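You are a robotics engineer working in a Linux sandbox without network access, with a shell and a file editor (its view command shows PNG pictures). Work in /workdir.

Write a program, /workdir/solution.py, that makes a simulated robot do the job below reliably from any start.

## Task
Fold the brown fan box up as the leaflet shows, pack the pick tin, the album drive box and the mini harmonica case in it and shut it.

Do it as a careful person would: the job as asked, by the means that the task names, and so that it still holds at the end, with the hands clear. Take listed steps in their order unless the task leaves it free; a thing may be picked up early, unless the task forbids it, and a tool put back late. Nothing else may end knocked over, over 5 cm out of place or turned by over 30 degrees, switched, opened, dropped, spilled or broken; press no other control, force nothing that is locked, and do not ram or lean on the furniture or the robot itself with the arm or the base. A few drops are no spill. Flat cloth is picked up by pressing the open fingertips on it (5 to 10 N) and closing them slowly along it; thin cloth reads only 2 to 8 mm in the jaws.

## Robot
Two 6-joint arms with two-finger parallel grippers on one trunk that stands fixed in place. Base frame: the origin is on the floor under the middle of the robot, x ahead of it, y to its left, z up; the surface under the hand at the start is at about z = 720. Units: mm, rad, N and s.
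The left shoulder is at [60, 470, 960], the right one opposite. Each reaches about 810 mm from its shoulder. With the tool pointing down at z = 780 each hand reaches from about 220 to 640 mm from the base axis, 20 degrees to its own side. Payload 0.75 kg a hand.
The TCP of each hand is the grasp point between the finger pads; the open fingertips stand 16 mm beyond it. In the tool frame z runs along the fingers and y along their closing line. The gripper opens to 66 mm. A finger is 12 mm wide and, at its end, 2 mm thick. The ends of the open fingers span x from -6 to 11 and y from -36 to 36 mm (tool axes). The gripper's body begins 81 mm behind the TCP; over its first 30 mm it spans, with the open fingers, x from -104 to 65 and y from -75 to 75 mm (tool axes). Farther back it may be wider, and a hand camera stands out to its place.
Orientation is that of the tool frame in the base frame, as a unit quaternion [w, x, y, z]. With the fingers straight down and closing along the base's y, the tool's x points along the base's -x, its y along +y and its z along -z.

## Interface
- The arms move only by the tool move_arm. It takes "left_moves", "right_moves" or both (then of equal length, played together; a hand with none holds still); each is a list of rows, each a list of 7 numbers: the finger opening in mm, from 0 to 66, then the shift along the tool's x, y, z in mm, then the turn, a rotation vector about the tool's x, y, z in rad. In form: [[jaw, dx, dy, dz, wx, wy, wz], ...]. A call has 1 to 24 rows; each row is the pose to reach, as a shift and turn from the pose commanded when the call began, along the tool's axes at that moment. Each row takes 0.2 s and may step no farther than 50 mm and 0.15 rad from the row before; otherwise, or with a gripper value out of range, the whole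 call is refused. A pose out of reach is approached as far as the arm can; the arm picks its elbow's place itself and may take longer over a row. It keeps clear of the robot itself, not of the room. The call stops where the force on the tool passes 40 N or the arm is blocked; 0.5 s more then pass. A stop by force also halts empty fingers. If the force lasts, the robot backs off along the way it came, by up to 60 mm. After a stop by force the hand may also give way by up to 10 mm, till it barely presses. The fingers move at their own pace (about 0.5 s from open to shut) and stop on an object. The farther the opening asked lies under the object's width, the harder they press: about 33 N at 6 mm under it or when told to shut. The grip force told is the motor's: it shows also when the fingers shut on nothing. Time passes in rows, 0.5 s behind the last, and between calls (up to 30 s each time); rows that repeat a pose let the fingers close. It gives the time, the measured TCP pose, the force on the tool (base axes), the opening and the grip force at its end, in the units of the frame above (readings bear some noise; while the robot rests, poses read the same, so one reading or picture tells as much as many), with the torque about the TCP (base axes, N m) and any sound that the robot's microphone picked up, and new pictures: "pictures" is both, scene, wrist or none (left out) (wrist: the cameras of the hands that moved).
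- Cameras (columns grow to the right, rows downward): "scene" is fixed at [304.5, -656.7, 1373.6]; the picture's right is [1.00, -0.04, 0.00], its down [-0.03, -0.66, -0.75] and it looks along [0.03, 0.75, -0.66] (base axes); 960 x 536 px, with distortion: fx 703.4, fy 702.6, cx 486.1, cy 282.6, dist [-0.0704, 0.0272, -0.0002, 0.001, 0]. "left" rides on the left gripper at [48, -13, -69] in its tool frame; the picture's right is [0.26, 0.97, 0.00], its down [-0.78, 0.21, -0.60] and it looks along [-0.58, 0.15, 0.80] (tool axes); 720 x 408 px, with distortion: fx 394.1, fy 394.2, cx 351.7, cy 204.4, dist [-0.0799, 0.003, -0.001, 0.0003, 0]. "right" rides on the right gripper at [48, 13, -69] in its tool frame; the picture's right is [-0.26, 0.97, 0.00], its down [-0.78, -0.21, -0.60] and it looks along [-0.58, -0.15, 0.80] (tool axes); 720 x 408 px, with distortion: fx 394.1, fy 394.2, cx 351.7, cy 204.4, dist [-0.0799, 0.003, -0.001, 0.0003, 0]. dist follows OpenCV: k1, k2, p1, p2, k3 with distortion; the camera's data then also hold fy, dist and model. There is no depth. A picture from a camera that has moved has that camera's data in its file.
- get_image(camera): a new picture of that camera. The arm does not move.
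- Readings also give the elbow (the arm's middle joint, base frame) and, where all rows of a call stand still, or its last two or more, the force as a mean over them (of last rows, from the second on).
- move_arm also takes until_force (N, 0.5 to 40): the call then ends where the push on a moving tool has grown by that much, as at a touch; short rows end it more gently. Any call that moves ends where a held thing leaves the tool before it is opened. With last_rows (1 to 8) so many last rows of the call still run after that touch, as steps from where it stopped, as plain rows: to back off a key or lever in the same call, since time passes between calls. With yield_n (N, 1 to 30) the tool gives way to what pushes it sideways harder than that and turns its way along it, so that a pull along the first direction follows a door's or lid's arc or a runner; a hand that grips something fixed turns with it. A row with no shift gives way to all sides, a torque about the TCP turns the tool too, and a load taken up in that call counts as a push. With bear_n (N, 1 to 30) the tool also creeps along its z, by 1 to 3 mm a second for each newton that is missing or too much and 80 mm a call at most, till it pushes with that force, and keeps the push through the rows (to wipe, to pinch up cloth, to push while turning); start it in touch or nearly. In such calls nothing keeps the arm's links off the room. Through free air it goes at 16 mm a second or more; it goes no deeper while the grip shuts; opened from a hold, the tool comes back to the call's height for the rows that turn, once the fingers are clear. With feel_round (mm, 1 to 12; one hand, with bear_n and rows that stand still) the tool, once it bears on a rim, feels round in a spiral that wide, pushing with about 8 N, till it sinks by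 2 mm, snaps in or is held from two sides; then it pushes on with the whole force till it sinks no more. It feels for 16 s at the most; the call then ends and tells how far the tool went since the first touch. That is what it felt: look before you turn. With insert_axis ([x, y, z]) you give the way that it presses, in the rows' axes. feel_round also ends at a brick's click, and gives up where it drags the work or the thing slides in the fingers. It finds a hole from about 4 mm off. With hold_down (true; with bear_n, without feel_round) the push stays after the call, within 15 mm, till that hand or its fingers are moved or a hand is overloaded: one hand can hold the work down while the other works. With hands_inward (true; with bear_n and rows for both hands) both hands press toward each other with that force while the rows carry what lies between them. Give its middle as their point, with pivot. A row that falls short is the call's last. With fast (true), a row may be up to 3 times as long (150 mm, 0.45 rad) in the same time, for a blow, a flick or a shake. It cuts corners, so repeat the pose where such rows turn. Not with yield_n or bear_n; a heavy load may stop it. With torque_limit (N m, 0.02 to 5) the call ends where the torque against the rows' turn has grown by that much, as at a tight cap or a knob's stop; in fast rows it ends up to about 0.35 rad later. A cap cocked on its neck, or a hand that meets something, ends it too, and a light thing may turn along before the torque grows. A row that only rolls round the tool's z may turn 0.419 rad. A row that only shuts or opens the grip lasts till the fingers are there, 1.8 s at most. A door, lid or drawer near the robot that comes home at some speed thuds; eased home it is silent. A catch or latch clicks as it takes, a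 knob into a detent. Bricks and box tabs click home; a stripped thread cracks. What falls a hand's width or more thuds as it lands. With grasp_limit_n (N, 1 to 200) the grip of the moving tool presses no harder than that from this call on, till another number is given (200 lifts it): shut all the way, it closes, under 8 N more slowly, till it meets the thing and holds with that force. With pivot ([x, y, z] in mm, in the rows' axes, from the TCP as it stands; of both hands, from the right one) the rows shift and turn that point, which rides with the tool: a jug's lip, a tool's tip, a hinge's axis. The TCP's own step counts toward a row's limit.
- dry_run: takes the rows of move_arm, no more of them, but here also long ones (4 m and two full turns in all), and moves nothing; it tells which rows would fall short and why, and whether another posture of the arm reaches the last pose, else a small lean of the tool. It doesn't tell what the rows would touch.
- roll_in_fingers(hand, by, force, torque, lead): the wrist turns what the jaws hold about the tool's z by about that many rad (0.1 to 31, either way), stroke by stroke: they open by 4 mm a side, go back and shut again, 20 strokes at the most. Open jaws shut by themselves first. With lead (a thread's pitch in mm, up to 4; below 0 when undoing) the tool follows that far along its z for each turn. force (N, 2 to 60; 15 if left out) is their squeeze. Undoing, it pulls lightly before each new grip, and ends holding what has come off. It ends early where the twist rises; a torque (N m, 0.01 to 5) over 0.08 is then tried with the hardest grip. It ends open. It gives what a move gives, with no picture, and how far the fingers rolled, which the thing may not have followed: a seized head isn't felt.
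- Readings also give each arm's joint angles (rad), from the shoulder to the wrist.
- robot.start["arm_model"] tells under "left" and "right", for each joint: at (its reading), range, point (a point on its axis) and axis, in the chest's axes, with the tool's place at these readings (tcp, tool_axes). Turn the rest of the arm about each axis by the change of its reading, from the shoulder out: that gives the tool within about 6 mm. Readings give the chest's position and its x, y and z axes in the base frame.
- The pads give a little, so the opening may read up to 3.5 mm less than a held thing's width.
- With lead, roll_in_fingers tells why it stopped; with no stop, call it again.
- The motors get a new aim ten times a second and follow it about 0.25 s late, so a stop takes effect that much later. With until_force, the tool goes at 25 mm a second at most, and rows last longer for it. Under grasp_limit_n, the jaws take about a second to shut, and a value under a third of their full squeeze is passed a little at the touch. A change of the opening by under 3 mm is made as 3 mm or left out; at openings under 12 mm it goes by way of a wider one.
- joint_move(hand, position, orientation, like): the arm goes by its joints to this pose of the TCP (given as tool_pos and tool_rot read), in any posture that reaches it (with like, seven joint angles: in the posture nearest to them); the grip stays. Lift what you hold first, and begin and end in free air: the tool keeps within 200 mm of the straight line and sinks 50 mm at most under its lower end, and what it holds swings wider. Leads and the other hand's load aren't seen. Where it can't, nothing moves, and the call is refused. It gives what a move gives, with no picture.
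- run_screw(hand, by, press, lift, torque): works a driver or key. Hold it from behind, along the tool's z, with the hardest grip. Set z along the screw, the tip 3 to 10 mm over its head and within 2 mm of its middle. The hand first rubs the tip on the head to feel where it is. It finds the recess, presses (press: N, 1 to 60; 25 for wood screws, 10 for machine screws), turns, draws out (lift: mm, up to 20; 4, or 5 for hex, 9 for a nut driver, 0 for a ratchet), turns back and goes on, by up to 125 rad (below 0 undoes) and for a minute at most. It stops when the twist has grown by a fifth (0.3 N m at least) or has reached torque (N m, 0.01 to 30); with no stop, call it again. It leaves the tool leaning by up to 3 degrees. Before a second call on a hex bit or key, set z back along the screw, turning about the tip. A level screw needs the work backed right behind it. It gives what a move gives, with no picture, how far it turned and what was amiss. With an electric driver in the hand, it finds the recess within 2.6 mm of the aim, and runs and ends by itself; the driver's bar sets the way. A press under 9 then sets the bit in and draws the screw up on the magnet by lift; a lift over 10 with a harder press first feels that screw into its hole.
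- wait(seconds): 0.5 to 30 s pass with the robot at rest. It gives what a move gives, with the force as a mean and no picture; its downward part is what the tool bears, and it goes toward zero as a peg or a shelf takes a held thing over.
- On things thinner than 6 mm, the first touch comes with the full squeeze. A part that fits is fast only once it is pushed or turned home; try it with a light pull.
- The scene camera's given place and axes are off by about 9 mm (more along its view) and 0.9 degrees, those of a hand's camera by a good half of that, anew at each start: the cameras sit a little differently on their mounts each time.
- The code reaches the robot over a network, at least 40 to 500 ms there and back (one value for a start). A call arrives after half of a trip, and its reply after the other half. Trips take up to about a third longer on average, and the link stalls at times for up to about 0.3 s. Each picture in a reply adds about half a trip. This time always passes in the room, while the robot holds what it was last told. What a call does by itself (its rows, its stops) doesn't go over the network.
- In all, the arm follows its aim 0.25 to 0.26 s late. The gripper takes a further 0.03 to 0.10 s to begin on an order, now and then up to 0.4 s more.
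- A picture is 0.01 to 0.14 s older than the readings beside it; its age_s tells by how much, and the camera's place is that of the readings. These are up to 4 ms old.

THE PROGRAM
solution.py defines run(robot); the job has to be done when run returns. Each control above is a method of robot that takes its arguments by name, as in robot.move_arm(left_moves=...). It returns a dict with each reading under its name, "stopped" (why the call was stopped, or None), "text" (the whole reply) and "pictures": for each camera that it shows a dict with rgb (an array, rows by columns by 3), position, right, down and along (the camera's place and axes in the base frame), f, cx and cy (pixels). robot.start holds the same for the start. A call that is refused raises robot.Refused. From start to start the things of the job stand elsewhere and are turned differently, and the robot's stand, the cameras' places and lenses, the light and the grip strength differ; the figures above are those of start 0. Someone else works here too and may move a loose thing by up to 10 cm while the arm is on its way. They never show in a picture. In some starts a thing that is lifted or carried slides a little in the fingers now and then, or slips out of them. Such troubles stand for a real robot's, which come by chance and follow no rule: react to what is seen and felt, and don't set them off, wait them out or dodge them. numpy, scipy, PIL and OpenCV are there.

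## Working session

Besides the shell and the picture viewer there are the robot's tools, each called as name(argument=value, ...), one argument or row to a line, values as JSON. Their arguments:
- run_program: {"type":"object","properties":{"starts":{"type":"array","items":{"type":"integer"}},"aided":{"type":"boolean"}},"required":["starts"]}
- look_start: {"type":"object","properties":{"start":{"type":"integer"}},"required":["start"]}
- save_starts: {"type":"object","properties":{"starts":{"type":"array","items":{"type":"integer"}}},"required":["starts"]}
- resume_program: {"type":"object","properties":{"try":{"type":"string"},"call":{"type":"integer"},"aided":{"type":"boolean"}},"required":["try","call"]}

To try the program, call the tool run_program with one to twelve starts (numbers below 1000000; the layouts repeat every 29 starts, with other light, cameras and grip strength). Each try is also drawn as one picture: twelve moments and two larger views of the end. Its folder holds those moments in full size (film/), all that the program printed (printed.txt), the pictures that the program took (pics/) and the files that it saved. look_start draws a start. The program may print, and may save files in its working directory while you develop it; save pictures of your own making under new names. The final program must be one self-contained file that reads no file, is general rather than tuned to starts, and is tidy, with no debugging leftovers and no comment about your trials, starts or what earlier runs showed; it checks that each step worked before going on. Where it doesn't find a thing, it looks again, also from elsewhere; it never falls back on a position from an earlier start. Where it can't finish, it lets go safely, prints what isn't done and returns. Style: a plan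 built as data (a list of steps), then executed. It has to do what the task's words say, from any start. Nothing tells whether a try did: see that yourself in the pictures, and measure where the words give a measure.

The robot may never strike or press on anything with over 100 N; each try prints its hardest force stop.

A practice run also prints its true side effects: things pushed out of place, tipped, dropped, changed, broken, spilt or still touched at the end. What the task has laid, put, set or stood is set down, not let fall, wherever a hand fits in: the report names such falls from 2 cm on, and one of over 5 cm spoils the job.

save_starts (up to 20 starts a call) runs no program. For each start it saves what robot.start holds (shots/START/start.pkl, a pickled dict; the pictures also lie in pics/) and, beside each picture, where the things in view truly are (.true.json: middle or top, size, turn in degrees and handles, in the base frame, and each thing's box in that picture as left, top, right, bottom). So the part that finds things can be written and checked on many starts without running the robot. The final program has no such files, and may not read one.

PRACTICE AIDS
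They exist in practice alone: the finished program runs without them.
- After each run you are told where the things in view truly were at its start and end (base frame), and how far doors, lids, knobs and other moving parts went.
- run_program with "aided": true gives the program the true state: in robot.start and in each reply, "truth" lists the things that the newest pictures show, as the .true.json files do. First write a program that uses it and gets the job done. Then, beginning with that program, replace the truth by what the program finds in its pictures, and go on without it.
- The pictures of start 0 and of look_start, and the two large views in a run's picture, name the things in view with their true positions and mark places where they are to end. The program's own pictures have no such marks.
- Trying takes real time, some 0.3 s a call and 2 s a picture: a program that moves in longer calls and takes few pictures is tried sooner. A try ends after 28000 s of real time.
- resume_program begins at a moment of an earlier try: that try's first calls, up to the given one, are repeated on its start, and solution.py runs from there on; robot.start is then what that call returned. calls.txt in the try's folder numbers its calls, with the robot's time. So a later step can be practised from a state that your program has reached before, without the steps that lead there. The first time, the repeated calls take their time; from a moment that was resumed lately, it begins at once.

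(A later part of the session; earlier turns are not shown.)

```bash
cd /workdir && ls && wc -l src/* dev/* && cat src/e_job.py
```

```text
__pycache__
dev
keep
pics
runs
shots
solution.py
src
start0
   145 src/a_geom.py
    91 src/b_box.py
   398 src/c_vis.py
   160 src/d_move.py
   710 src/e_job.py
    22 src/z_plan.py
    14 dev/an1.py
    18 dev/an2.py
    23 dev/an3.py
    36 dev/cal1.py
    51 dev/cal12.pkl
    64 dev/cal17.pkl
    15 dev/cal2.py
     4 dev/core.py
    17 dev/d1.py
     9 dev/d2.py
    11 dev/d3.py
    86 dev/dbg.py
    57 dev/dry.py
    16 dev/e1.py
    25 dev/e2.py
    42 dev/e3.py
    21 dev/e4.py
    20 dev/e5.py
    27 dev/e6.py
    25 dev/e7.py
    46 dev/e8.py
    45 dev/e9.py
    18 dev/f1.py
    24 dev/f2.py
    33 dev/f3.py
    31 dev/f4.py
    42 dev/f5.py
    21 dev/fing.py
    28 dev/fing2.py
    58 dev/fit0.py
    26 dev/g1.py
    31 dev/g2.py
    13 dev/h1.py
    13 dev/idn.py
    19 dev/it0.py
    14 dev/it1.py
     7 dev/it2.py
    16 dev/it3.py
     5 dev/it4.py
    13 dev/it5.py
     6 dev/k1.py
     7 dev/k2.py
    14 dev/k3.py
    16 dev/kept.py
    20 dev/kin.py
    24 dev/lay.py
    11 dev/lb.py
    12 dev/lg.py
    57 dev/lib0.py
    13 dev/mk.py
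     7 dev/mk.sh
    10 dev/mont.py
    15 dev/r1.py
    23 dev/r2.py
    20 dev/r3.py
    17 dev/t1.py
     7 dev/tab.py
    11 dev/templ.py
    14 dev/top.py
     8 dev/v1.py
    18 dev/vis0.py
  2940 total


# --------------------------------------------------------------- the steps

PARK = vec(0.2, -0.3, 1.9, 0, 1.4, 0.2)
OTHER = {"left": "right", "right": "left"}
INWARD = {"left": -1, "right": 1}       # along the box's y, from a hand's side toward the other's
HOLD = 14.0
EDGE_PUSH = 8.0
DRAG = 3.0
TURNING_SPOTS = [vec(s * x, y, 0) for x, y in ((111, -93), (110, 0), (111, 92), (100, 195), (45, -146)) for s in (1, -1)]
NEAR_SIDE_X, WORK_X = 392.0, 348.0
FRONT_ROOM = 200.0
FROM_ASIDE = {"lean": (-10, 0), "camera": -EX}
PACK_LEAN, ROW_END = 12.0, 64.0
BODY = np.array([(x, y, -97) for x in (-110, 60) for y in (-75, 75)] + [(0, -36, 0), (0, 36, 0)])
SHELF_X, SHELF_Z = 180.0, 860.0         # the arms stand on a shelf that the hands have to keep off


def tool(lean, camera):
    """Tool axes: the hand leans by (x, y) degrees from straight down and has its camera on the given side."""
    z = -vec(*np.tan(np.radians(lean)), 1)
    return aim(z, np.cross(z, camera))


def raised(T, height):
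    return pose(p=EZ * height) @ T


def yaw_of(T):
    return np.arctan2(T[1, 0], T[0, 0])


class Job(Rig):
    def __init__(self, robot):
        super().__init__(robot)
        self.held, self.last_seen, self.low = set(), {}, None

    def way(self, point, axes, jaw=0, push=(0, 0, 0), pace=25.0, press=0.0):
        """A waypoint given in the box frame."""
        B = self.known.box()
        return Way(B @ pose(axes, point), jaw, B[:3, :3] @ np.asarray(push, float), pace, press)

    def local(self, hand):
        """Where the fingertips are in the box frame."""
        return (inverse(self.known.box()) @ self.tip(hand))[:3, 3]

    def shelf_gap(self, hand, tip, spare=8):
        """How far a pose keeps the hand off the shelf, both as seen and as the robot reckons;
        minus infinity unless it is in reach with so much to spare."""
        q = self.known.joints(hand, tip, REACH - spare)
        if q is None:
            return -np.inf
        corners = np.r_[apply(tip, BODY), apply(chain(hand, q)[0], BODY + TIP)]
        return corners[corners[:, 2] < SHELF_Z, 0].min(initial=np.inf) - SHELF_X

    def near_x(self, hand, y, overhang):
        """The box's x at which a hand can work so far from its middle on the robot's side."""
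        tip = pose(tool((-5, -INWARD[hand] * 30), EY * INWARD[hand]), (NEAR_SIDE_X - overhang, y, TABLE))
        return np.clip(NEAR_SIDE_X + 18 - self.shelf_gap(hand, tip, 0), WORK_X, NEAR_SIDE_X + 25)

    def within_reach(self, hand, tip):
        """A pose in free air, drawn toward the shoulder as far as the reach asks for."""
        back = unit((shoulder(hand) - tip[:3, 3]) * (1, 1, 0))
        for shift in range(0, 80, 6):
            if self.known.joints(hand, pose(p=back * shift) @ tip, REACH - 3) is not None:
                return pose(p=back * shift) @ tip
        raise Failed(f"the {hand} hand cannot get to {np.round(tip[:3, 3])}")

    def rise(self, hand, height=120.0):
        """Lift a hand clear; one that holds the card goes back along its fingers."""
        at = self.goal(hand)
        way_up = at[:3, 2] / at[2, 2] if hand in self.held else EZ
        self.held.discard(hand)
        now = at[2, 3] - TABLE
        if now < height - 5:
            stages = [pose(p=way_up * (z - now)) @ at for z in (now + 6, 62, height) if z > now]
            self.move(**{hand: [Way(at)] + [Way(self.within_reach(hand, stage)) for stage in stages]})

    def fly(self, hand, tip, height=120.0):
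        """Go to above a pose, over everything."""
        self.rise(hand, min(height, 120))
        self.swing(hand, self.known.joints(hand, self.within_reach(hand, raised(tip, max(0, TABLE + height - tip[2, 3])))))

    def park(self, hand):
        if np.abs(self.arms[hand].q - PARK).max() > 0.05:
            self.rise(hand)
            self.swing(hand, PARK)

    def slant(self, hand, point, axes, least):
        """The least lean at which the hand reaches a point of the box; axes gives the tool's axes for a lean."""
        for lean in range(least, 49, 2):
            if self.known.joints(hand, self.way(point, axes(lean)).tip, REACH - 8) is not None:
                return lean
        raise Failed(f"the {hand} hand cannot reach the box where it lies")

    def hold(self, hand, spot, camera=None):
        """Hold the card down at a spot with the shut fingers, the hand leaning to its own side."""
        def axes(lean):
            return tool((0, -INWARD[hand] * lean), EY * INWARD[hand]) if camera is None else tool((40 - 1.5 * lean, -lean), camera)

        R = axes(self.slant(hand, (*spot, 0), axes, 30))
        self.park(OTHER[hand])
        self.fly(hand, self.way((*spot, 0), R).tip)
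        self.move(**{hand: [self.way((*spot, 14), R)] + [self.way((*spot, 4), R, pace=4, press=HOLD * u) for u in (0, 0.6, 1)]})
        self.held.add(hand)

    def work(self, hand, ways, pictures="none", **options):
        """Move a hand while the other, if it holds the card, takes up part of its push."""
        rows = {hand: self.steps(hand, ways)}
        holder = OTHER[hand]
        if holder in self.held:
            rows[holder] = [(self.arms[holder].q, 0, vec(*(-0.7 * push[:2]), 0, HOLD)) for _, _, push in rows[hand]]
        self.play(rows, pictures, **options)

    # ---- looking

    def viewpoint(self, hand, target, distance, lean=(0, 22), camera=None):
        """A pose from which the hand's camera sees target just past the fingertips, or None.
        The lean's y counts toward the hand's own side; it is raised where the reach asks for that."""
        for more in (0, 8, 16, 24):
            R = tool((lean[0], -INWARD[hand] * (lean[1] + more)), EY * INWARD[hand] if camera is None else camera)
            tip = pose(R, target + R @ unit(self.known.camera_at_tip[hand][:3, 3]) * distance)
            if self.shelf_gap(hand, tip) > 10:
                return tip
        return None

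    def snap(self, hand, tip=None, cameras="wrist"):
        """Pictures with the jaws open, from a pose or from where the hand is."""
        if tip is not None:
            self.fly(hand, tip, tip[2, 3] - TABLE)
        self.move(cameras, **{hand: [Way(self.goal(hand), 66)]})
        return [Picture(self.reply, camera) for camera in (hand, "scene") if camera in self.reply["pictures"]]

    def look(self, hand, spot, distance=170.0, cameras="wrist", **stance):
        """Find the box again, looking down on a spot of it; from farther and with the other hand if need be."""
        self.known.loosen_box(4, 2)
        for eye, farther in ((hand, 0), (hand, 130), (OTHER[hand], 130)):
            if OTHER[eye] not in self.held or eye != hand:
                self.park(OTHER[eye])
            tip = self.viewpoint(eye, apply(self.known.box(), (*spot, 0)), distance + farther, **stance)
            if tip is None:
                continue
            pictures = self.snap(eye, tip, "both" if farther else cameras)
            if self.known.see(pictures[0]):
                for picture in pictures[1:]:
                    self.known.see(picture)
                return pictures
            if self.known.find(pictures, 135, 40):
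                return pictures
        raise Failed("the box is not to be seen")

    def survey(self):
        """Find the blank and the free table round it."""
        for hand in HANDS:
            self.swing(hand, PARK)
        self.known, pictures = Estimate(), [Picture(self.robot.get_image(camera="scene"), "scene")]
        for hand, x, y in (("right", 340, -90), ("right", 440, -60), ("left", 340, 250), ("left", 450, 220)):
            if hand == "left":
                self.park("right")
            pictures += self.snap(hand, self.viewpoint(hand, vec(x, y, TABLE), 350))
        self.known.x[:2] = 380, 150
        if not self.known.find(pictures, 225, 180):
            raise Failed("the flat box is not to be seen")
        pictures += self.calibrate("left")
        self.plan_places(*self.known.room(pictures))

    def plan_places(self, low, high, ahead):
        """Choose the box's y for the stages of the work, within the free part of the table."""
        self.low, self.high, self.ahead = low, high, ahead
        self.flat_y = self.low + FRONT_ROOM
        self.roll_y = min(self.flat_y, max(self.low + 98, 20))
        self.lid_y = max(self.low + 86, min(self.high - 400, -20))
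        self.pack_y = max(self.lid_y, min(self.high - 340, -60))

    def calibrate(self, hand):
        """Look at the flat blank in several postures, to learn how the arm and its camera truly sit."""
        self.park(OTHER[hand])
        inward, pictures = EY * INWARD[hand], []
        ends = sorted((vec(0, 130, 0), vec(0, -105, 0)), key=lambda end: apply(self.known.box(), end) @ inward)
        for end, x, distance, lean, camera in (
                (0, -60, 130, (0, 25), inward), (1, 50, 150, (-15, 30), inward + EX), (0, 70, 110, (10, 18), inward),
                (0, 0, 190, (0, 25), -EX), (1, -40, 150, (12, 12), inward - EX), (0, 70, 130, (-5, 5), -EX)):
            tip = self.viewpoint(hand, apply(self.known.box(), ends[end]) + EX * x, distance, lean, camera)
            if tip is not None:
                pictures += self.snap(hand, tip)
                if not self.known.see(pictures[-1], 45, 10):
                    self.known.find(pictures[-1:], 135, 40)
        for y in (56, 110, 0, 160, -50, 200):
            tip = self.viewpoint(hand, apply(self.known.box(), (0, y, 0)) + inward * 25, 60)
            if tip is not None:
                pictures += self.snap(hand, tip)
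                fingers = fit_fingers(pictures)
                if fingers is not None:
                    self.known.camera_at_tip[hand] = fingers
                    return pictures
        raise Failed(f"the {hand} fingers are not to be seen over the card")

    # ---- bringing the blank into place

    def middle_for(self, yaw, wish):
        """The place nearest to wish at which the middle of the blank, turned by yaw, leaves it free."""
        corners = (np.concatenate(SLABS) - BLANK_MIDDLE) @ rot_z(yaw).T
        low, high = self.low + 8 - corners[:, 1].min(), self.high - 8 - corners[:, 1].max()
        y = np.clip(wish[1], low, high) if low < high else (low + high) / 2
        return vec(min(wish[0], self.ahead - 12 - corners[:, 0].max()), y, TABLE)

    def pressing(self, hand, path):
        """Poses of the shut fingers on the card at these points, as upright as the reach allows; or None."""
        for lean in (10, 18, 26, 34):
            R = tool((-8, -INWARD[hand] * lean), EY * INWARD[hand])
            tips = [pose(R, (*point[:2], TABLE + CARD + 5.5 * sind(lean))) for point in path]
            if all(self.shelf_gap(hand, tip, 12) > 6 for tip in tips):
                return tips
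        return None

    def slide(self, **paths):
        """Slide the card under the shut fingers of one hand or both, which go through these poses."""
        ways = {}
        for hand, tips in paths.items():
            pulls = [unit((b - a)[:3, 3] + 1e-6 * EX) * DRAG for a, b in zip(tips, tips[1:])]
            ways[hand] = ([Way(raised(tips[0], 12), 0), Way(tips[0], 0, pace=5), Way(tips[0], 0, press=5)],
                          [Way(tip, 0, pull, 40, 5) for tip, pull in zip(tips, pulls[:1] + pulls)]
                          + [Way(tips[-1], 0, pulls[-1], press=5)] * 2 + [Way(tips[-1], 0, press=5), Way(tips[-1], 0)],
                          [Way(raised(tips[-1], 80), 0)])
        for hand in paths:
            self.fly(hand, ways[hand][0][0].tip, 80)
        for part in range(3):
            self.move(**{hand: ways[hand][part] for hand in paths})

    def shove(self, hand, spot, shift):
        """Slide the card by a spot of it."""
        first = apply(self.known.box(), spot)
        tips = self.pressing(hand, np.linspace(first, first + (*shift, 0), 2 + int(np.linalg.norm(shift) / 10)))
        if tips is None:
            raise Failed(f"the {hand} hand cannot reach the box")
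        self.park(OTHER[hand])
        self.slide(**{hand: tips})
        self.known.x[:2] += shift
        self.known.loosen_box(8, 5)

    def plan_stroke(self, stroke, wish):
        """The blank's poses as it turns by stroke and nears wish, and the best paths of two fingertips on it."""
        yaw, middle = self.known.x[2], apply(self.known.box(), BLANK_MIDDLE)
        goal = self.middle_for(yaw + stroke, wish)
        u = np.linspace(0, 1, 2 + int((abs(stroke) * 150 + np.linalg.norm(goal - middle)) / 11))
        middles = np.array([self.middle_for(yaw + stroke * v, middle + (goal - middle) * v) for v in u])
        middles += np.outer(np.clip(1 - 3 * u, 0, 1), middle - middles[0])
        boxes = [pose(rot_z(yaw + stroke * v), place) @ pose(p=-BLANK_MIDDLE) for v, place in zip(u, middles)]
        paths = [np.array([apply(B, spot) for B in boxes]) for spot in TURNING_SPOTS]
        pairs = [((left - right)[:, 1].min(), i, k) for i, left in enumerate(paths) for k, right in enumerate(paths)]
        tips = {hand: [self.pressing(hand, path) for path in paths] for hand in HANDS}
        for apart, i, k in sorted(pairs, reverse=True):
            if apart > 150 and tips["left"][i] and tips["right"][k]:
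                return boxes[-1], tips["left"][i], tips["right"][k]
        return None

    def place_blank(self):
        """Turn the blank, under two fingertips, till its lid points to the left."""
        wish = vec(NEAR_SIDE_X, self.flat_y + BLANK_MIDDLE[1])
        shift = (self.middle_for(self.known.x[2], wish) - apply(self.known.box(), BLANK_MIDDLE))[:2]
        if np.linalg.norm(shift) > 40:
            self.shove("left", BLANK_MIDDLE, shift)
            self.look("left", BLANK_MIDDLE[:2], 250)
        self.calibrate("right")
< truncated lines 344-522 >
...   def at(y, z, push=(0, 0), pace=10.0):
            return self.across_front(y, z, 28, 66, -1, push, pace)

        def arc(angle, radius, bend, squeeze=0.0):
            spoke, ahead = vec(-cosd(angle), sind(angle)), vec(sind(angle), cosd(angle))
            return at(*(vec(-69, 0) + radius * spoke), ahead * bend - spoke * squeeze, 8)

        self.lip_front()
        self.work("right", [at(-184, 40, pace=25), at(-182, 14, pace=25), at(-178, 2), arc(2, 92, 1), arc(8, 88, 1.3), arc(16, 83, 1.5), arc(23, 77, 2)])
        self.work("right", [at(-135, 18, (1, 0)), at(-128, 6, (2, 0)), at(-124, 2, (4, 0)), at(-124, 2, (6, 0))]
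                  + [arc(a, 55, min(4, a / 4), 6) for a in (5, 9, 14, 20, 27, 34, 41, 48, 48, 48)])
        self.work("right", [arc(46, 56, 0), arc(25, 62, 0), at(-130, 4), at(-118, 4, (1, 0))]
                  + [arc(a, r, 3.5) for a, r in ((14, 45), (25, 42), (40, 41), (55, 41), (70, 41), (84, 41))])
        self.work("right", [arc(84, 41, 3.5)] * 5 + [at(-85, 45, pace=15), at(-125, 60, pace=15), at(-150, 100, pace=25)])
        self.known.expect("top", 4, 3)
        self.known.expect("inner", 16, 5)
        self.check("right", (0, -90), "front", 45, 33, **FROM_ASIDE)

    def roll_front(self):
        def inner(y, z, lean, jaw, push=(0, 0), pace=8.0):
            return self.across_front(y, z, lean, jaw, 1, push, pace)

        def over(angle):
            spoke, ahead = vec(sind(angle), cosd(angle)), vec(cosd(angle), -sind(angle))
            return inner(*(vec(-69, 49.1) + 17 * spoke - 1.1 * ahead), 28 - angle / 11, 45, min(3 + angle / 15, 8) * ahead)

        def outer(z, lean, jaw, push, pace=5.0):
            return self.across_front(-70 + (48 - z) * min(0, sind(lean)), z, lean, jaw, -1, push, pace)

        self.bring(WORK_X, self.roll_y)
        self.ready("right", (0, 20), (0, -70))
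        self.fly("right", inner(-150, 110, 28, 45).tip)
        self.work("right", [inner(-150, 110, 28, 45, pace=25), inner(-150, 55, 28, 45, pace=20), inner(-125, 56, 28, 45, (1, 0), 12),
                            inner(-98, 64, 28, 45, (2, 0)), inner(-75, 66, 28, 45, (3, 0))])
        self.work("right", [over(a) for a in range(0, 106, 15)] + [over(105)], kneading=True)
        self.work("right", [outer(27, 10, 41, (3, -6)), outer(21, 3, 36, (2, -9))], kneading=True)
        self.work("right", [outer(14, -3, 35, (2, -12)), outer(4, -3, 35, (2, -18))] + [outer(4, -3, 35, (2, -18))] * 2, kneading=True)
        self.work("right", [outer(8, -3, 35, (2, 0))] * 2, kneading=True)
        self.work("right", [outer(8, -3, 20, (2, 0))] * 3, kneading=True)
        self.work("right", [self.across_front(-65, 7, -3, 0, 0)] * 4, kneading=True)
        self.work("right", [self.across_front(-65, 6, -3, 0, 0, (-6, -3))], kneading=True)
        self.work("right", [inner(-61, 4, -3, jaw, (-7, -6)) for jaw in (12, 16, 20, 20, 20, 20)], kneading=True)
        self.work("right", [self.across_front(-65, 4, 0, 24, 0), self.across_front(-65, 30, 3, 30, 0),
                            self.across_front(-65, 66, 8, 30, 0, pace=20)])
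        self.arms["right"].find_command(self.reply)
        self.known.expect("top", 82, 3)
        self.known.expect("inner", 98, 3)
        self.check("right", (0, -30), "front", 90, 80)
        self.known.lock({"front": 89.5, "top": 84, "inner": 95, "front ear+": 90, "front ear-": 90, "side+": 90, "side-": 90})

    def press_down(self, x, y, force):
        """Press on the box at the height of its rim with the ends of the shut fingers."""
        R = tool((0, -2), EY)
        self.fly("right", self.way((x, y, 0), R).tip)
        self.move(right=[self.way((x, y, 72), R), self.way((x, y, 51), R, pace=5)]
                  + [self.way((x, y, 50), R, push=-EZ * force * u) for u in (0.3, 0.7, 1, 1, 1, 0)])

    def lock_front(self):
        """Unless the tabs have clicked into the floor, press on the front wall's top till they do."""
        for x in (0, 35, -35):
            if self.clicks < 2:
                self.press_down(x, -64, 15)
                self.look("right", (0, -30))

    def pinch_front(self, z):
        self.park("left")
        self.fly("right", self.across_front(-65, z, 2, 36, 0).tip)
        self.move(right=[self.across_front(-65, height, 2, 32, 0, pace=15) for height in (62, 62, z)])
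        self.move(right=[self.across_front(-65, z, 2, 0, 0)] * 3)

    def let_go_front(self, z):
        self.move(right=[self.across_front(-65, z, 2, 30, 0)] * 3)
        self.rise("right")

    def carry(self, x, y):
        """Slide the box by its front wall."""
        self.pinch_front(27)
        self.known.x[:3] = x, y, 0
        self.move(right=[self.across_front(-65, 28, 2, 0, 0)] + [self.across_front(-65, 27, 2, 0, 0)] * 2)
        self.let_go_front(27)

    def crease_wing(self, mark):
        s = int(mark + "1")
        self.bring(self.near_x("left", self.lid_y + 198, 98), self.lid_y, True)
        self.ready("left", (-15, 138), (0, 260), -EX)
        self.lift_sideways("left", "wing" + mark, vec(82 * s, 198, 0), 40.5, 3.5, 10)
        self.check("left", (-30 * s, 270), "wing" + mark, 100, 86)

    def crease_flap(self):
        self.ready("left", (-15, 138), (0, 260), -EX)
        self.lift_edge("left", "flap", vec(0, 245.4, 0), EY, 39.6, tool((0, 12), -EX), 4.3)
        self.check("left", (0, 270), "flap", 45, 33)

    def behind_lid(self, point, lean, push=(0, 0), pace=12.0):
        """A waypoint (y, z) for the shut left fingers, the hand leaning back from the lid."""
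        return self.way((0, *point), tool((0, lean), -EY), 0, (0, *push), pace)

    def on_lid(self, back, lid, along, lean, push=0.0, pace=12.0):
        """The same for a place on the lid's outside, with the two creases at these angles."""
        spoke, normal = vec(cosd(back + lid), sind(back + lid)), vec(-sind(back + lid), cosd(back + lid))
        hinge = vec(69 + 48 * cosd(back), 1.2 + 48 * sind(back))
        return self.behind_lid(hinge + spoke * along - normal * (1.2 + 5 * abs(normal @ (cosd(lean), -sind(lean)))),
                               lean, normal * push, pace)

    def under_lid(self, corner, slope, push=0.0, pace=12.0):
        """The same with the lid's far edge at corner and the lid at that slope, resting on the fingers."""
        along = vec(cosd(max(slope, 63)), sind(max(slope, 63)))
        normal = vec(-along[1], along[0])
        return self.behind_lid(corner - along * 30 - normal * 6, 40, vec(-sind(slope), cosd(slope)) * push, pace)

    def raise_back(self):
        def pinch(tilt):
            way = self.across_front(-65, 14, 2, 0, 0, pace=15)
            B = self.known.box()
            way.tip = B @ about(vec(0, -70, 0), EX, tilt) @ inverse(B) @ way.tip
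            return way

        def lifted(back, lid, push=1.3):
            corner = vec(69, 1) + 48 * vec(cosd(back), sind(back)) + 128.4 * vec(cosd(back + lid), sind(back + lid))
            return self.under_lid(corner, back + lid, push)

        self.bring(None, self.lid_y, True)
        self.pinch_front(14)
        self.move(right=[pinch(tilt) for tilt in range(4, 21, 4)])
        self.fly("left", self.under_lid(vec(266, 180), 20).tip)
        self.move(left=[self.under_lid(vec(236, 104), 20, pace=20), self.under_lid(vec(225, 100), 20, pace=6)])
        self.move(right=[pinch(tilt) for tilt in range(16, -1, -4)], left=[lifted(24, 12, 0.6)])
        self.move(left=[lifted(back, 14 + back / 20) for back in range(30, 91, 10)])
        self.move(left=[lifted(90, 30, 1.8)] * 25)
        self.move(left=[lifted(back, 8, 0) for back in (80, 65, 50, 35)] + [self.under_lid(vec(266, 180), 20, pace=20)])
        self.let_go_front(14)
        self.known.expect("lid", 10, 8)
        self.known.expect("flap", self.known.angle("flap"), 6)
        self.check("right", (0, 0), "back", 42, 25)

    # ---- packing

    def contents(self):
        """Look into the box. Gives the items that lie in it, with their corners in the box frame."""
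        inside = {}
        for name, item in self.known.find_items(self.look("right", (0, -10))[0]).items():
            self.last_seen[name] = item
            corners = apply(inverse(self.known.box()) @ item.pose,
                            [(a * item.length / 2, b * item.width / 2, 0) for a in (-1, 1) for b in (-1, 1)])
            if np.abs(corners[:, :2].mean(0)).max() < 69:
                inside[name] = corners
        return inside

    def grip(self, item):
        """The fingertips' pose for taking an item across its width, leaning sideways no more than need be."""
        for way_round in (1, -1):
            ahead, across = item.pose[:3, :2].T * way_round
            for side in sorted(range(-20, 21, 2), key=abs):
                tip = pose(tool(across[:2] * side - ahead[:2] * PACK_LEAN, ahead),
                           item.pose[:3, 3] + EZ * max(5, item.width / 2 * abs(sind(side)) + 1))
                if self.shelf_gap("right", tip, 4) > 1:
                    return tip
        raise Failed("the item lies out of reach")

    def hover(self, name):
        """Go over where an item was last seen, and follow it if it has moved. Gives it once it is between the fingers."""
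        for _ in range(4):
            if name not in self.last_seen:
                break
            aimed = self.last_seen.pop(name)
            item = self.known.find_items(self.snap("right", raised(self.grip(aimed), 85))[0]).get(name)
            if item:
                self.last_seen[name] = item
                if np.linalg.norm((item.pose - aimed.pose)[:3, 3]) < 12:
                    return item
        return None

    def seek(self, name):
        """Find an item, from as many places as it takes, and end over it."""
        spots = [(x, self.low + y, distance) for y, distance in ((-40, 240), (-110, 200), (40, 220)) for x in (380, 490, 290)]
        for x, y, distance in spots:
            item = self.hover(name)
            if item:
                return item
            tip = self.viewpoint("right", vec(x, y, TABLE), distance, (0, 14))
            if tip is not None:
                self.last_seen.update(self.known.find_items(self.snap("right", tip)[0]))
        raise Failed(f"the {name} is not to be seen")

    def slot(self, item, others):
        """Where in the box the fingers have room to put an item: its x, and the height of what it will lie on."""
        xs = np.arange(ROW_END - item.width / 2, item.width / 2 - ROW_END - 5, -1)
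        gaps = np.min([xs * 0 + 8] + [np.maximum(c[:, 0].min() - xs, xs - c[:, 0].max()) - item.width / 2 for c in others], 0)
        return (xs[gaps.argmax()], CARD) if gaps.max() > 2 else (0, CARD + 21)

    def pack(self, name):
        def stowed(corners):
            return np.abs(corners[:, 0]).max() < 76 and corners[:, 1].min() > -54

        self.bring(WORK_X, self.pack_y, True)
        inside = self.contents()
        if name not in inside or not stowed(inside.pop(name)):
            item = self.seek(name)
            self.take(item, *self.slot(item, inside.values()))
            inside = self.contents()
            if name not in inside or not stowed(inside[name]):
                raise Failed(f"the {name} does not lie in the box as it should")

    def take(self, item, x, floor):
        """Lift an item over the front wall and set it down in the box."""
        tip, R = self.grip(item), tool((0, -PACK_LEAN), EY)
        depth, jaw = tip[2, 3] - item.pose[2, 3], min(item.width + 18, 66)

        def over(z, jaw=0, pace=25.0, y=4):
            return self.way((x, y, depth + z), R, jaw, pace=pace)

        self.move(right=[Way(raised(tip, 45), jaw), Way(raised(tip, 24), jaw), Way(tip, jaw, pace=8), Way(tip, jaw)])
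        self.play({"right": self.steps("right", [Way(tip, 0)] * 7)}, grasp_limit_n=20)
        if not -6 < self.reply["right_width"] - item.width < 4:
            raise Failed("the fingers missed the item")
        self.move(right=[Way(raised(tip, 8), pace=6), Way(raised(tip, 72)), over(74)])
        self.move(right=[over(floor + 26, pace=15)])
        x += np.clip(x - self.local("right")[0], -3, 3)
        self.move(right=[over(floor - 1, pace=6), over(floor - 1)])
        self.move(right=[over(floor - 1, item.width + 5)] * 4)
        self.move(right=[over(30, item.width + 5, 10, 2), over(110, item.width + 5, y=-10)])

    # ---- shutting

    def before_flap(self, point, push=(0, 0), pace=8.0):
        return self.way((0, *point), tool((0, -40), -EX), 0, (0, *push), pace)

    def shut(self):
        self.bring(WORK_X, self.pack_y, True)
        self.fly("right", self.before_flap((-90, 36)).tip)
        self.move(right=[self.before_flap((-90, 38), pace=25), self.before_flap((-73, 38))])
        self.fly("left", self.behind_lid((250, 140), 50).tip)
        self.move(left=[self.on_lid(42, 3, 112, 55, 0, 25)] + [self.on_lid(a, 10, 115 - (a - 50) / 3, 55 - (a - 50) / 4, 1.3) for a in (55, 65, 75, 85)])
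        self.move(left=[self.on_lid(90, lid, 100 - (lid - 15), 45, 2) for lid in (15, 25, 35, 42)])
        self.move(left=[self.on_lid(90, lid, 73 + (lid - 42) / 3, 42, 2.5, 8) for lid in (48, 54, 60, 64, 64)])
        self.move(right=[self.before_flap(point, pace=15) for point in ((-100, 55), (-98, 82), (-86, 82))])
        self.move(right=[self.before_flap(point, (force, 0), 5)
                         for point, force in (((-81, 76), 1), ((-75, 70), 2), ((-66, 65), 3), ((-55, 62), 4), ((-55, 62), 4))])
        self.move(left=[self.on_lid(90, lid, 81, 42, 4, 4) for lid in (68, 72, 75, 77, 77)])
        self.move(right=[self.before_flap((-65, 64)), self.before_flap((-100, 82), pace=20), self.before_flap((-140, 120), pace=25)])
        self.move(left=[self.on_lid(90, lid, 81, 42, force, 4) for lid, force in ((81, 3), (85, 2), (85, 2), (85, 0))]
                  + [self.behind_lid((0, 120), 42, pace=25)])
        for crease, angle in (("back", 88), ("flap", 86), ("back ear+", 90), ("back ear-", 90)):
            self.known.expect(crease, angle, 2)
        self.check("right", (0, 0), "lid", 88, 76, **FROM_ASIDE)
        self.press_down(0, -58, 8)
        self.check("right", (0, 0), "lid", 92, 86, **FROM_ASIDE)

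    def withdraw(self):
        """Let go of what the fingers hold, and bring both hands clear."""
        for hand in reversed(HANDS):
            try:
                self.swing(hand, read_joints(self.reply, hand))
                if self.arms[hand].jaw < self.reply[hand + "_width"] - 3:
                    self.move(**{hand: [Way(self.goal(hand), min(self.reply[hand + "_width"] + 12, 66))] * 4})
                self.held.add(hand)
                self.rise(hand)
            except Failed:
                pass
            self.swing(hand, PARK)

    def recover(self):
        """After a step went wrong: bring the hands clear and see where the box now is."""
        self.withdraw()
        if self.low is not None:
            self.known.loosen_box(15, 5)
            self.look("left" if self.known.x[1] > 60 else "right", (0, 0), 230)
```

```bash
cd /workdir && cat src/a_geom.py src/b_box.py src/z_plan.py
```

```text
import re
from collections import namedtuple

import cv2
import numpy as np
from scipy.spatial.transform import Rotation

HANDS = ("left", "right")
SIDE = {"left": -1, "right": 1}
TABLE = 720.0
EX, EY, EZ = np.eye(3)


class Failed(Exception):
    """A step could not be done."""


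# ---------------------------------------------------------------- geometry

def vec(*v):
    return np.array(v, float)


def unit(v):
    return np.asarray(v, float) / np.linalg.norm(v)


def sind(a):
    return np.sin(np.radians(a))


def cosd(a):
    return np.cos(np.radians(a))


def wrapped(angle):
    return (angle + np.pi) % (2 * np.pi) - np.pi


def turn(rotvec):
    return cv2.Rodrigues(np.asarray(rotvec, float))[0]


def turn_of(R):
    return Rotation.from_matrix(R).as_rotvec()


def rot_y(a):
    c, s = np.cos(a), np.sin(a)
    return np.array([[c, 0, s], [0, 1, 0], [-s, 0, c]])


def rot_z(a):
    c, s = np.cos(a), np.sin(a)
    return np.array([[c, -s, 0], [s, c, 0], [0, 0, 1]])


def pose(R=np.eye(3), p=(0, 0, 0)):
    T = np.eye(4)
    T[:3, :3], T[:3, 3] = R, p
    return T


def inverse(T):
    return pose(T[:3, :3].T, -T[:3, :3].T @ T[:3, 3])


def apply(T, points):
    return np.asarray(points, float) @ T[:3, :3].T + T[:3, 3]


def nudge(x):
    """The pose for a small turn x[:3] and shift x[3:]."""
    return pose(turn(x[:3]), x[3:6])


def about(point, axis, degrees):
    R = turn(unit(axis) * np.radians(degrees))
    return pose(R, point - R @ point)


def aim(z, y):
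    """Tool axes with the fingers along z, closing as nearly along y as can be."""
    z = unit(z)
    y = unit(np.asarray(y, float) - z * (z @ y))
    return np.c_[np.cross(y, z), y, z]


def between(A, B, u):
    R = A[:3, :3] @ turn(turn_of(A[:3, :3].T @ B[:3, :3]) * u)
    return pose(R, A[:3, 3] + (B[:3, 3] - A[:3, 3]) * u)


# -------------------------------------------------------------- kinematics

UPPER_ARM = vec(59.55, 0, 300)
FOREARM = 300.0
HAND = 199.7
REACH = 597.0
Q_LOW = vec(-3.0, -1.78, 0.06, -3.0, -1.8, -3.0)
Q_HIGH = vec(3.0, 1.2, 3.08, 3.0, 2.16, 3.0)
TIP = vec(5.5, 0, 16)


def shoulder(hand):
    return vec(60, -470 * SIDE[hand], 960)


def chain(hand, q):
    """The TCP's pose, and each joint's axis and a point on it."""
    s, S = SIDE[hand], shoulder(hand)
    R1 = rot_z(s * q[0])
    R2 = R1 @ rot_y(q[1])
    R3 = R2 @ rot_y(q[2])
    R4 = R3 @ rot_z(s * q[3])
    R = R4 @ rot_y(q[4]) @ rot_z(s * q[5])
    E = S + R2 @ UPPER_ARM
    W = E + R3[:, 2] * FOREARM
    axes = np.array([s * EZ, R1[:, 1], R1[:, 1], s * R3[:, 2], R4[:, 1], s * R[:, 2]])
    return pose(R, W + R[:, 2] * HAND), axes, np.array([S, S, E, W, W, W])


def joints_for(hand, T, reach=REACH):
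    """Elbow-up joint angles for a TCP pose; None where it is out of reach."""
    s = SIDE[hand]
    d = T[:3, 3] - T[:3, 2] * HAND - shoulder(hand)
    far, upper = np.linalg.norm(d), np.linalg.norm(UPPER_ARM)
    if not 170 < far < reach:
        return None
    heading, slope = np.arctan2(d[1], d[0]), np.arccos(d[2] / far)
    a = np.arccos((upper ** 2 + far ** 2 - FOREARM ** 2) / (2 * upper * far))
    b = np.arccos((FOREARM ** 2 + far ** 2 - upper ** 2) / (2 * FOREARM * far))
    q2 = slope - a - np.arctan2(UPPER_ARM[0], UPPER_ARM[2])
    M = (rot_z(heading) @ rot_y(slope + b)).T @ T[:3, :3]
    q = vec(s * heading, q2, slope + b - q2, s * np.arctan2(M[1, 2], M[0, 2]),
            np.arccos(np.clip(M[2, 2], -1, 1)), s * np.arctan2(M[2, 1], -M[2, 0]))
    if abs(q[3]) > 2.2 or abs(q[5]) > 2.9 and q[4] < 0.25:
        q[3:] = wrapped(q[3] + np.pi), -q[4], wrapped(q[5] + np.pi)
    return q if np.all(q > Q_LOW) and np.all(q < Q_HIGH) else None


def read_joints(reply, hand):
    return np.array(reply[hand + "_joint angles"], float)[[0, 1, 3, 4, 5, 6]]


# ----------------------------------------------------------------- the box
# Box frame: origin on the table under the middle of the floor, x to the box's right,
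# y toward the lid, z up. Panels are given as they lie in the flat blank.

CARD = 2.2
FLUTES = {"side": 9.65, "front ear": 7.6, "back ear": 7.6}      # mm from dash to dash on the cut edge
BLANK_MIDDLE = vec(0, 56, 0)


def mirrored(half):
    return half + [(-x, y) for x, y in half[::-1]]


def panel_table():
    """name: (parent, point on the crease, the crease's axis, outline)."""
    table = {
        "floor": (None, None, None, mirrored([(86.5, -69), (86.5, 69)])),
        "front": ("floor", (0, -69), -EX, mirrored([(87.2, -117), (87.2, -69)])),
        "top": ("front", (0, -117), -EX, mirrored([(83.4, -124), (83.4, -117)])),
        "inner": ("top", (0, -124), -EX, mirrored(
            [(29.5, -168.5), (31, -171.3), (63, -171.3), (64.3, -168.5), (81.2, -168.5), (83.4, -124)])),
        "back": ("floor", (0, 69), EX, mirrored([(86, 69), (86, 117)])),
        "lid": ("back", (0, 117), EX, mirrored([(82, 117), (82, 122.3), (83, 239.1), (83, 245.4)])),
        "flap": ("lid", (0, 245.4), EX, mirrored([(77.4, 245.4), (66, 285)])),
    }
    pairs = {
        "side": ("floor", (86.5, 0), -EY, [(86.5, -65.7), (134.5, -65.7), (134.5, 65.7), (86.5, 65.7)]),
        "front ear": ("side", (0, -65.7), -EX,
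                      [(89.4, -124.3), (123.1, -124.3), (133, -104.3), (133, -65.7), (89.4, -65.7)]),
        "back ear": ("side", (0, 65.7), EX, [(89.4, 65.7), (133, 65.7), (133, 100.5), (123, 120), (89.4, 120)]),
        "wing": ("lid", (82, 0), -EY, [(82, 122.3), (90, 124.3), (98, 129.7), (106, 138.6), (114, 150.6),
                                       (122.5, 166.3), (122.5, 223.1), (83, 239.1)]),
    }
    for s, mark in ((1, "+"), (-1, "-")):
        for name, (parent, (x, y), axis, outline) in pairs.items():
            table[name + mark] = (parent + mark if parent in pairs else parent, (s * x, y),
                                  axis * (1, s, 1), [(s * x, y) for x, y in outline[::s]])
    return table


PANELS = panel_table()
CREASES = [name for name in PANELS if name != "floor"]


def panel_poses(angles):
    """Where each panel is in the box frame, for the creases' angles in degrees."""
    poses = {"floor": np.eye(4)}
    for name, angle in zip(CREASES, angles):
        parent, point, axis, _ = PANELS[name]
        poses[name] = poses[parent] @ about(vec(*point, CARD / 2), axis, angle)
    return np.array(list(poses.values()))


def placed(poses, panels, points):
    """Points of the flat blank, each moved with its panel."""
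    return np.einsum("nij,nj->ni", poses[panels, :3, :3], points) + poses[panels, :3, 3]


def edge_samples(step=3.0):
    """Points along the panels' outlines: panel, place and outward normal."""
    out = []
    for index, (*_, outline) in enumerate(PANELS.values()):
        corners = np.array(outline, float)
        for a, b in zip(corners, np.roll(corners, -1, 0)):
            length = np.linalg.norm(b - a)
            d, count = (b - a) / length, int((length - 3) / step)
            out += [(index, *(a + d * u), 0, d[1], -d[0], 0) for u in 1.5 + (length - 3) * (np.arange(count) + 0.5) / max(count, 1)]
    out = np.array(out)
    return out[:, 0].astype(int), out[:, 1:4], out[:, 4:]


def face_samples(step=19.0):
    """Points spread over the panels: panel and place."""
    grid = [(x, y) for x in np.arange(-6.5, 7) * step for y in np.arange(-162, 285, step)]
    out = np.array([(index, x, y, CARD) for index, (*_, outline) in enumerate(PANELS.values()) for x, y in grid
                    if cv2.pointPolygonTest(np.array(outline, np.float32), (x, y), False) > 0])
    return out[:, 0].astype(int), out[:, 1:]


def fluted_edge(crease):
    """Points along a panel's outermost edge, where the flutes show as dark dashes; in three lines side by side."""
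    corners = np.array(PANELS[crease][3])
    (x, first), (_, last) = corners[np.abs(corners[:, 0]) == np.abs(corners[:, 0]).max()]
    return np.array([[(x, y, z) for y in np.arange(min(first, last), max(first, last))] for z in (0.4, 1.6, 2.8)])


EDGE_PANEL, EDGE_POINT, EDGE_NORMAL = edge_samples()
FACE_PANEL, FACE_POINT = face_samples()
SLABS = [np.array([(x, y, z) for x, y in outline for z in (0, CARD)]) for *_, outline in PANELS.values()]




PLAN = [
    ("find the flat box", Job.survey),
    ("turn it square to the robot", Job.place_blank),
    ("fold up the left side", Job.fold_side, "-"),
    ("fold up the right side", Job.fold_side, "+"),
    ("turn in the left back ear", Job.fold_ear, "back", "-"),
    ("turn in the right back ear", Job.fold_ear, "back", "+"),
    ("turn in the left front ear", Job.fold_ear, "front", "-"),
    ("turn in the right front ear", Job.fold_ear, "front", "+"),
    ("raise the front wall", Job.raise_front),
    ("roll it over the ears", Job.roll_front),
    ("lock its tabs", Job.lock_front),
    ("fold the right wing", Job.crease_wing, "+"),
    ("fold the left wing", Job.crease_wing, "-"),
    ("fold the flap", Job.crease_flap),
    ("raise the back wall", Job.raise_back),
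    *((f"pack the {name}", Job.pack, name) for name in ITEMS),
    ("shut the lid", Job.shut),
    ("bring the hands clear", Job.withdraw),
]
```

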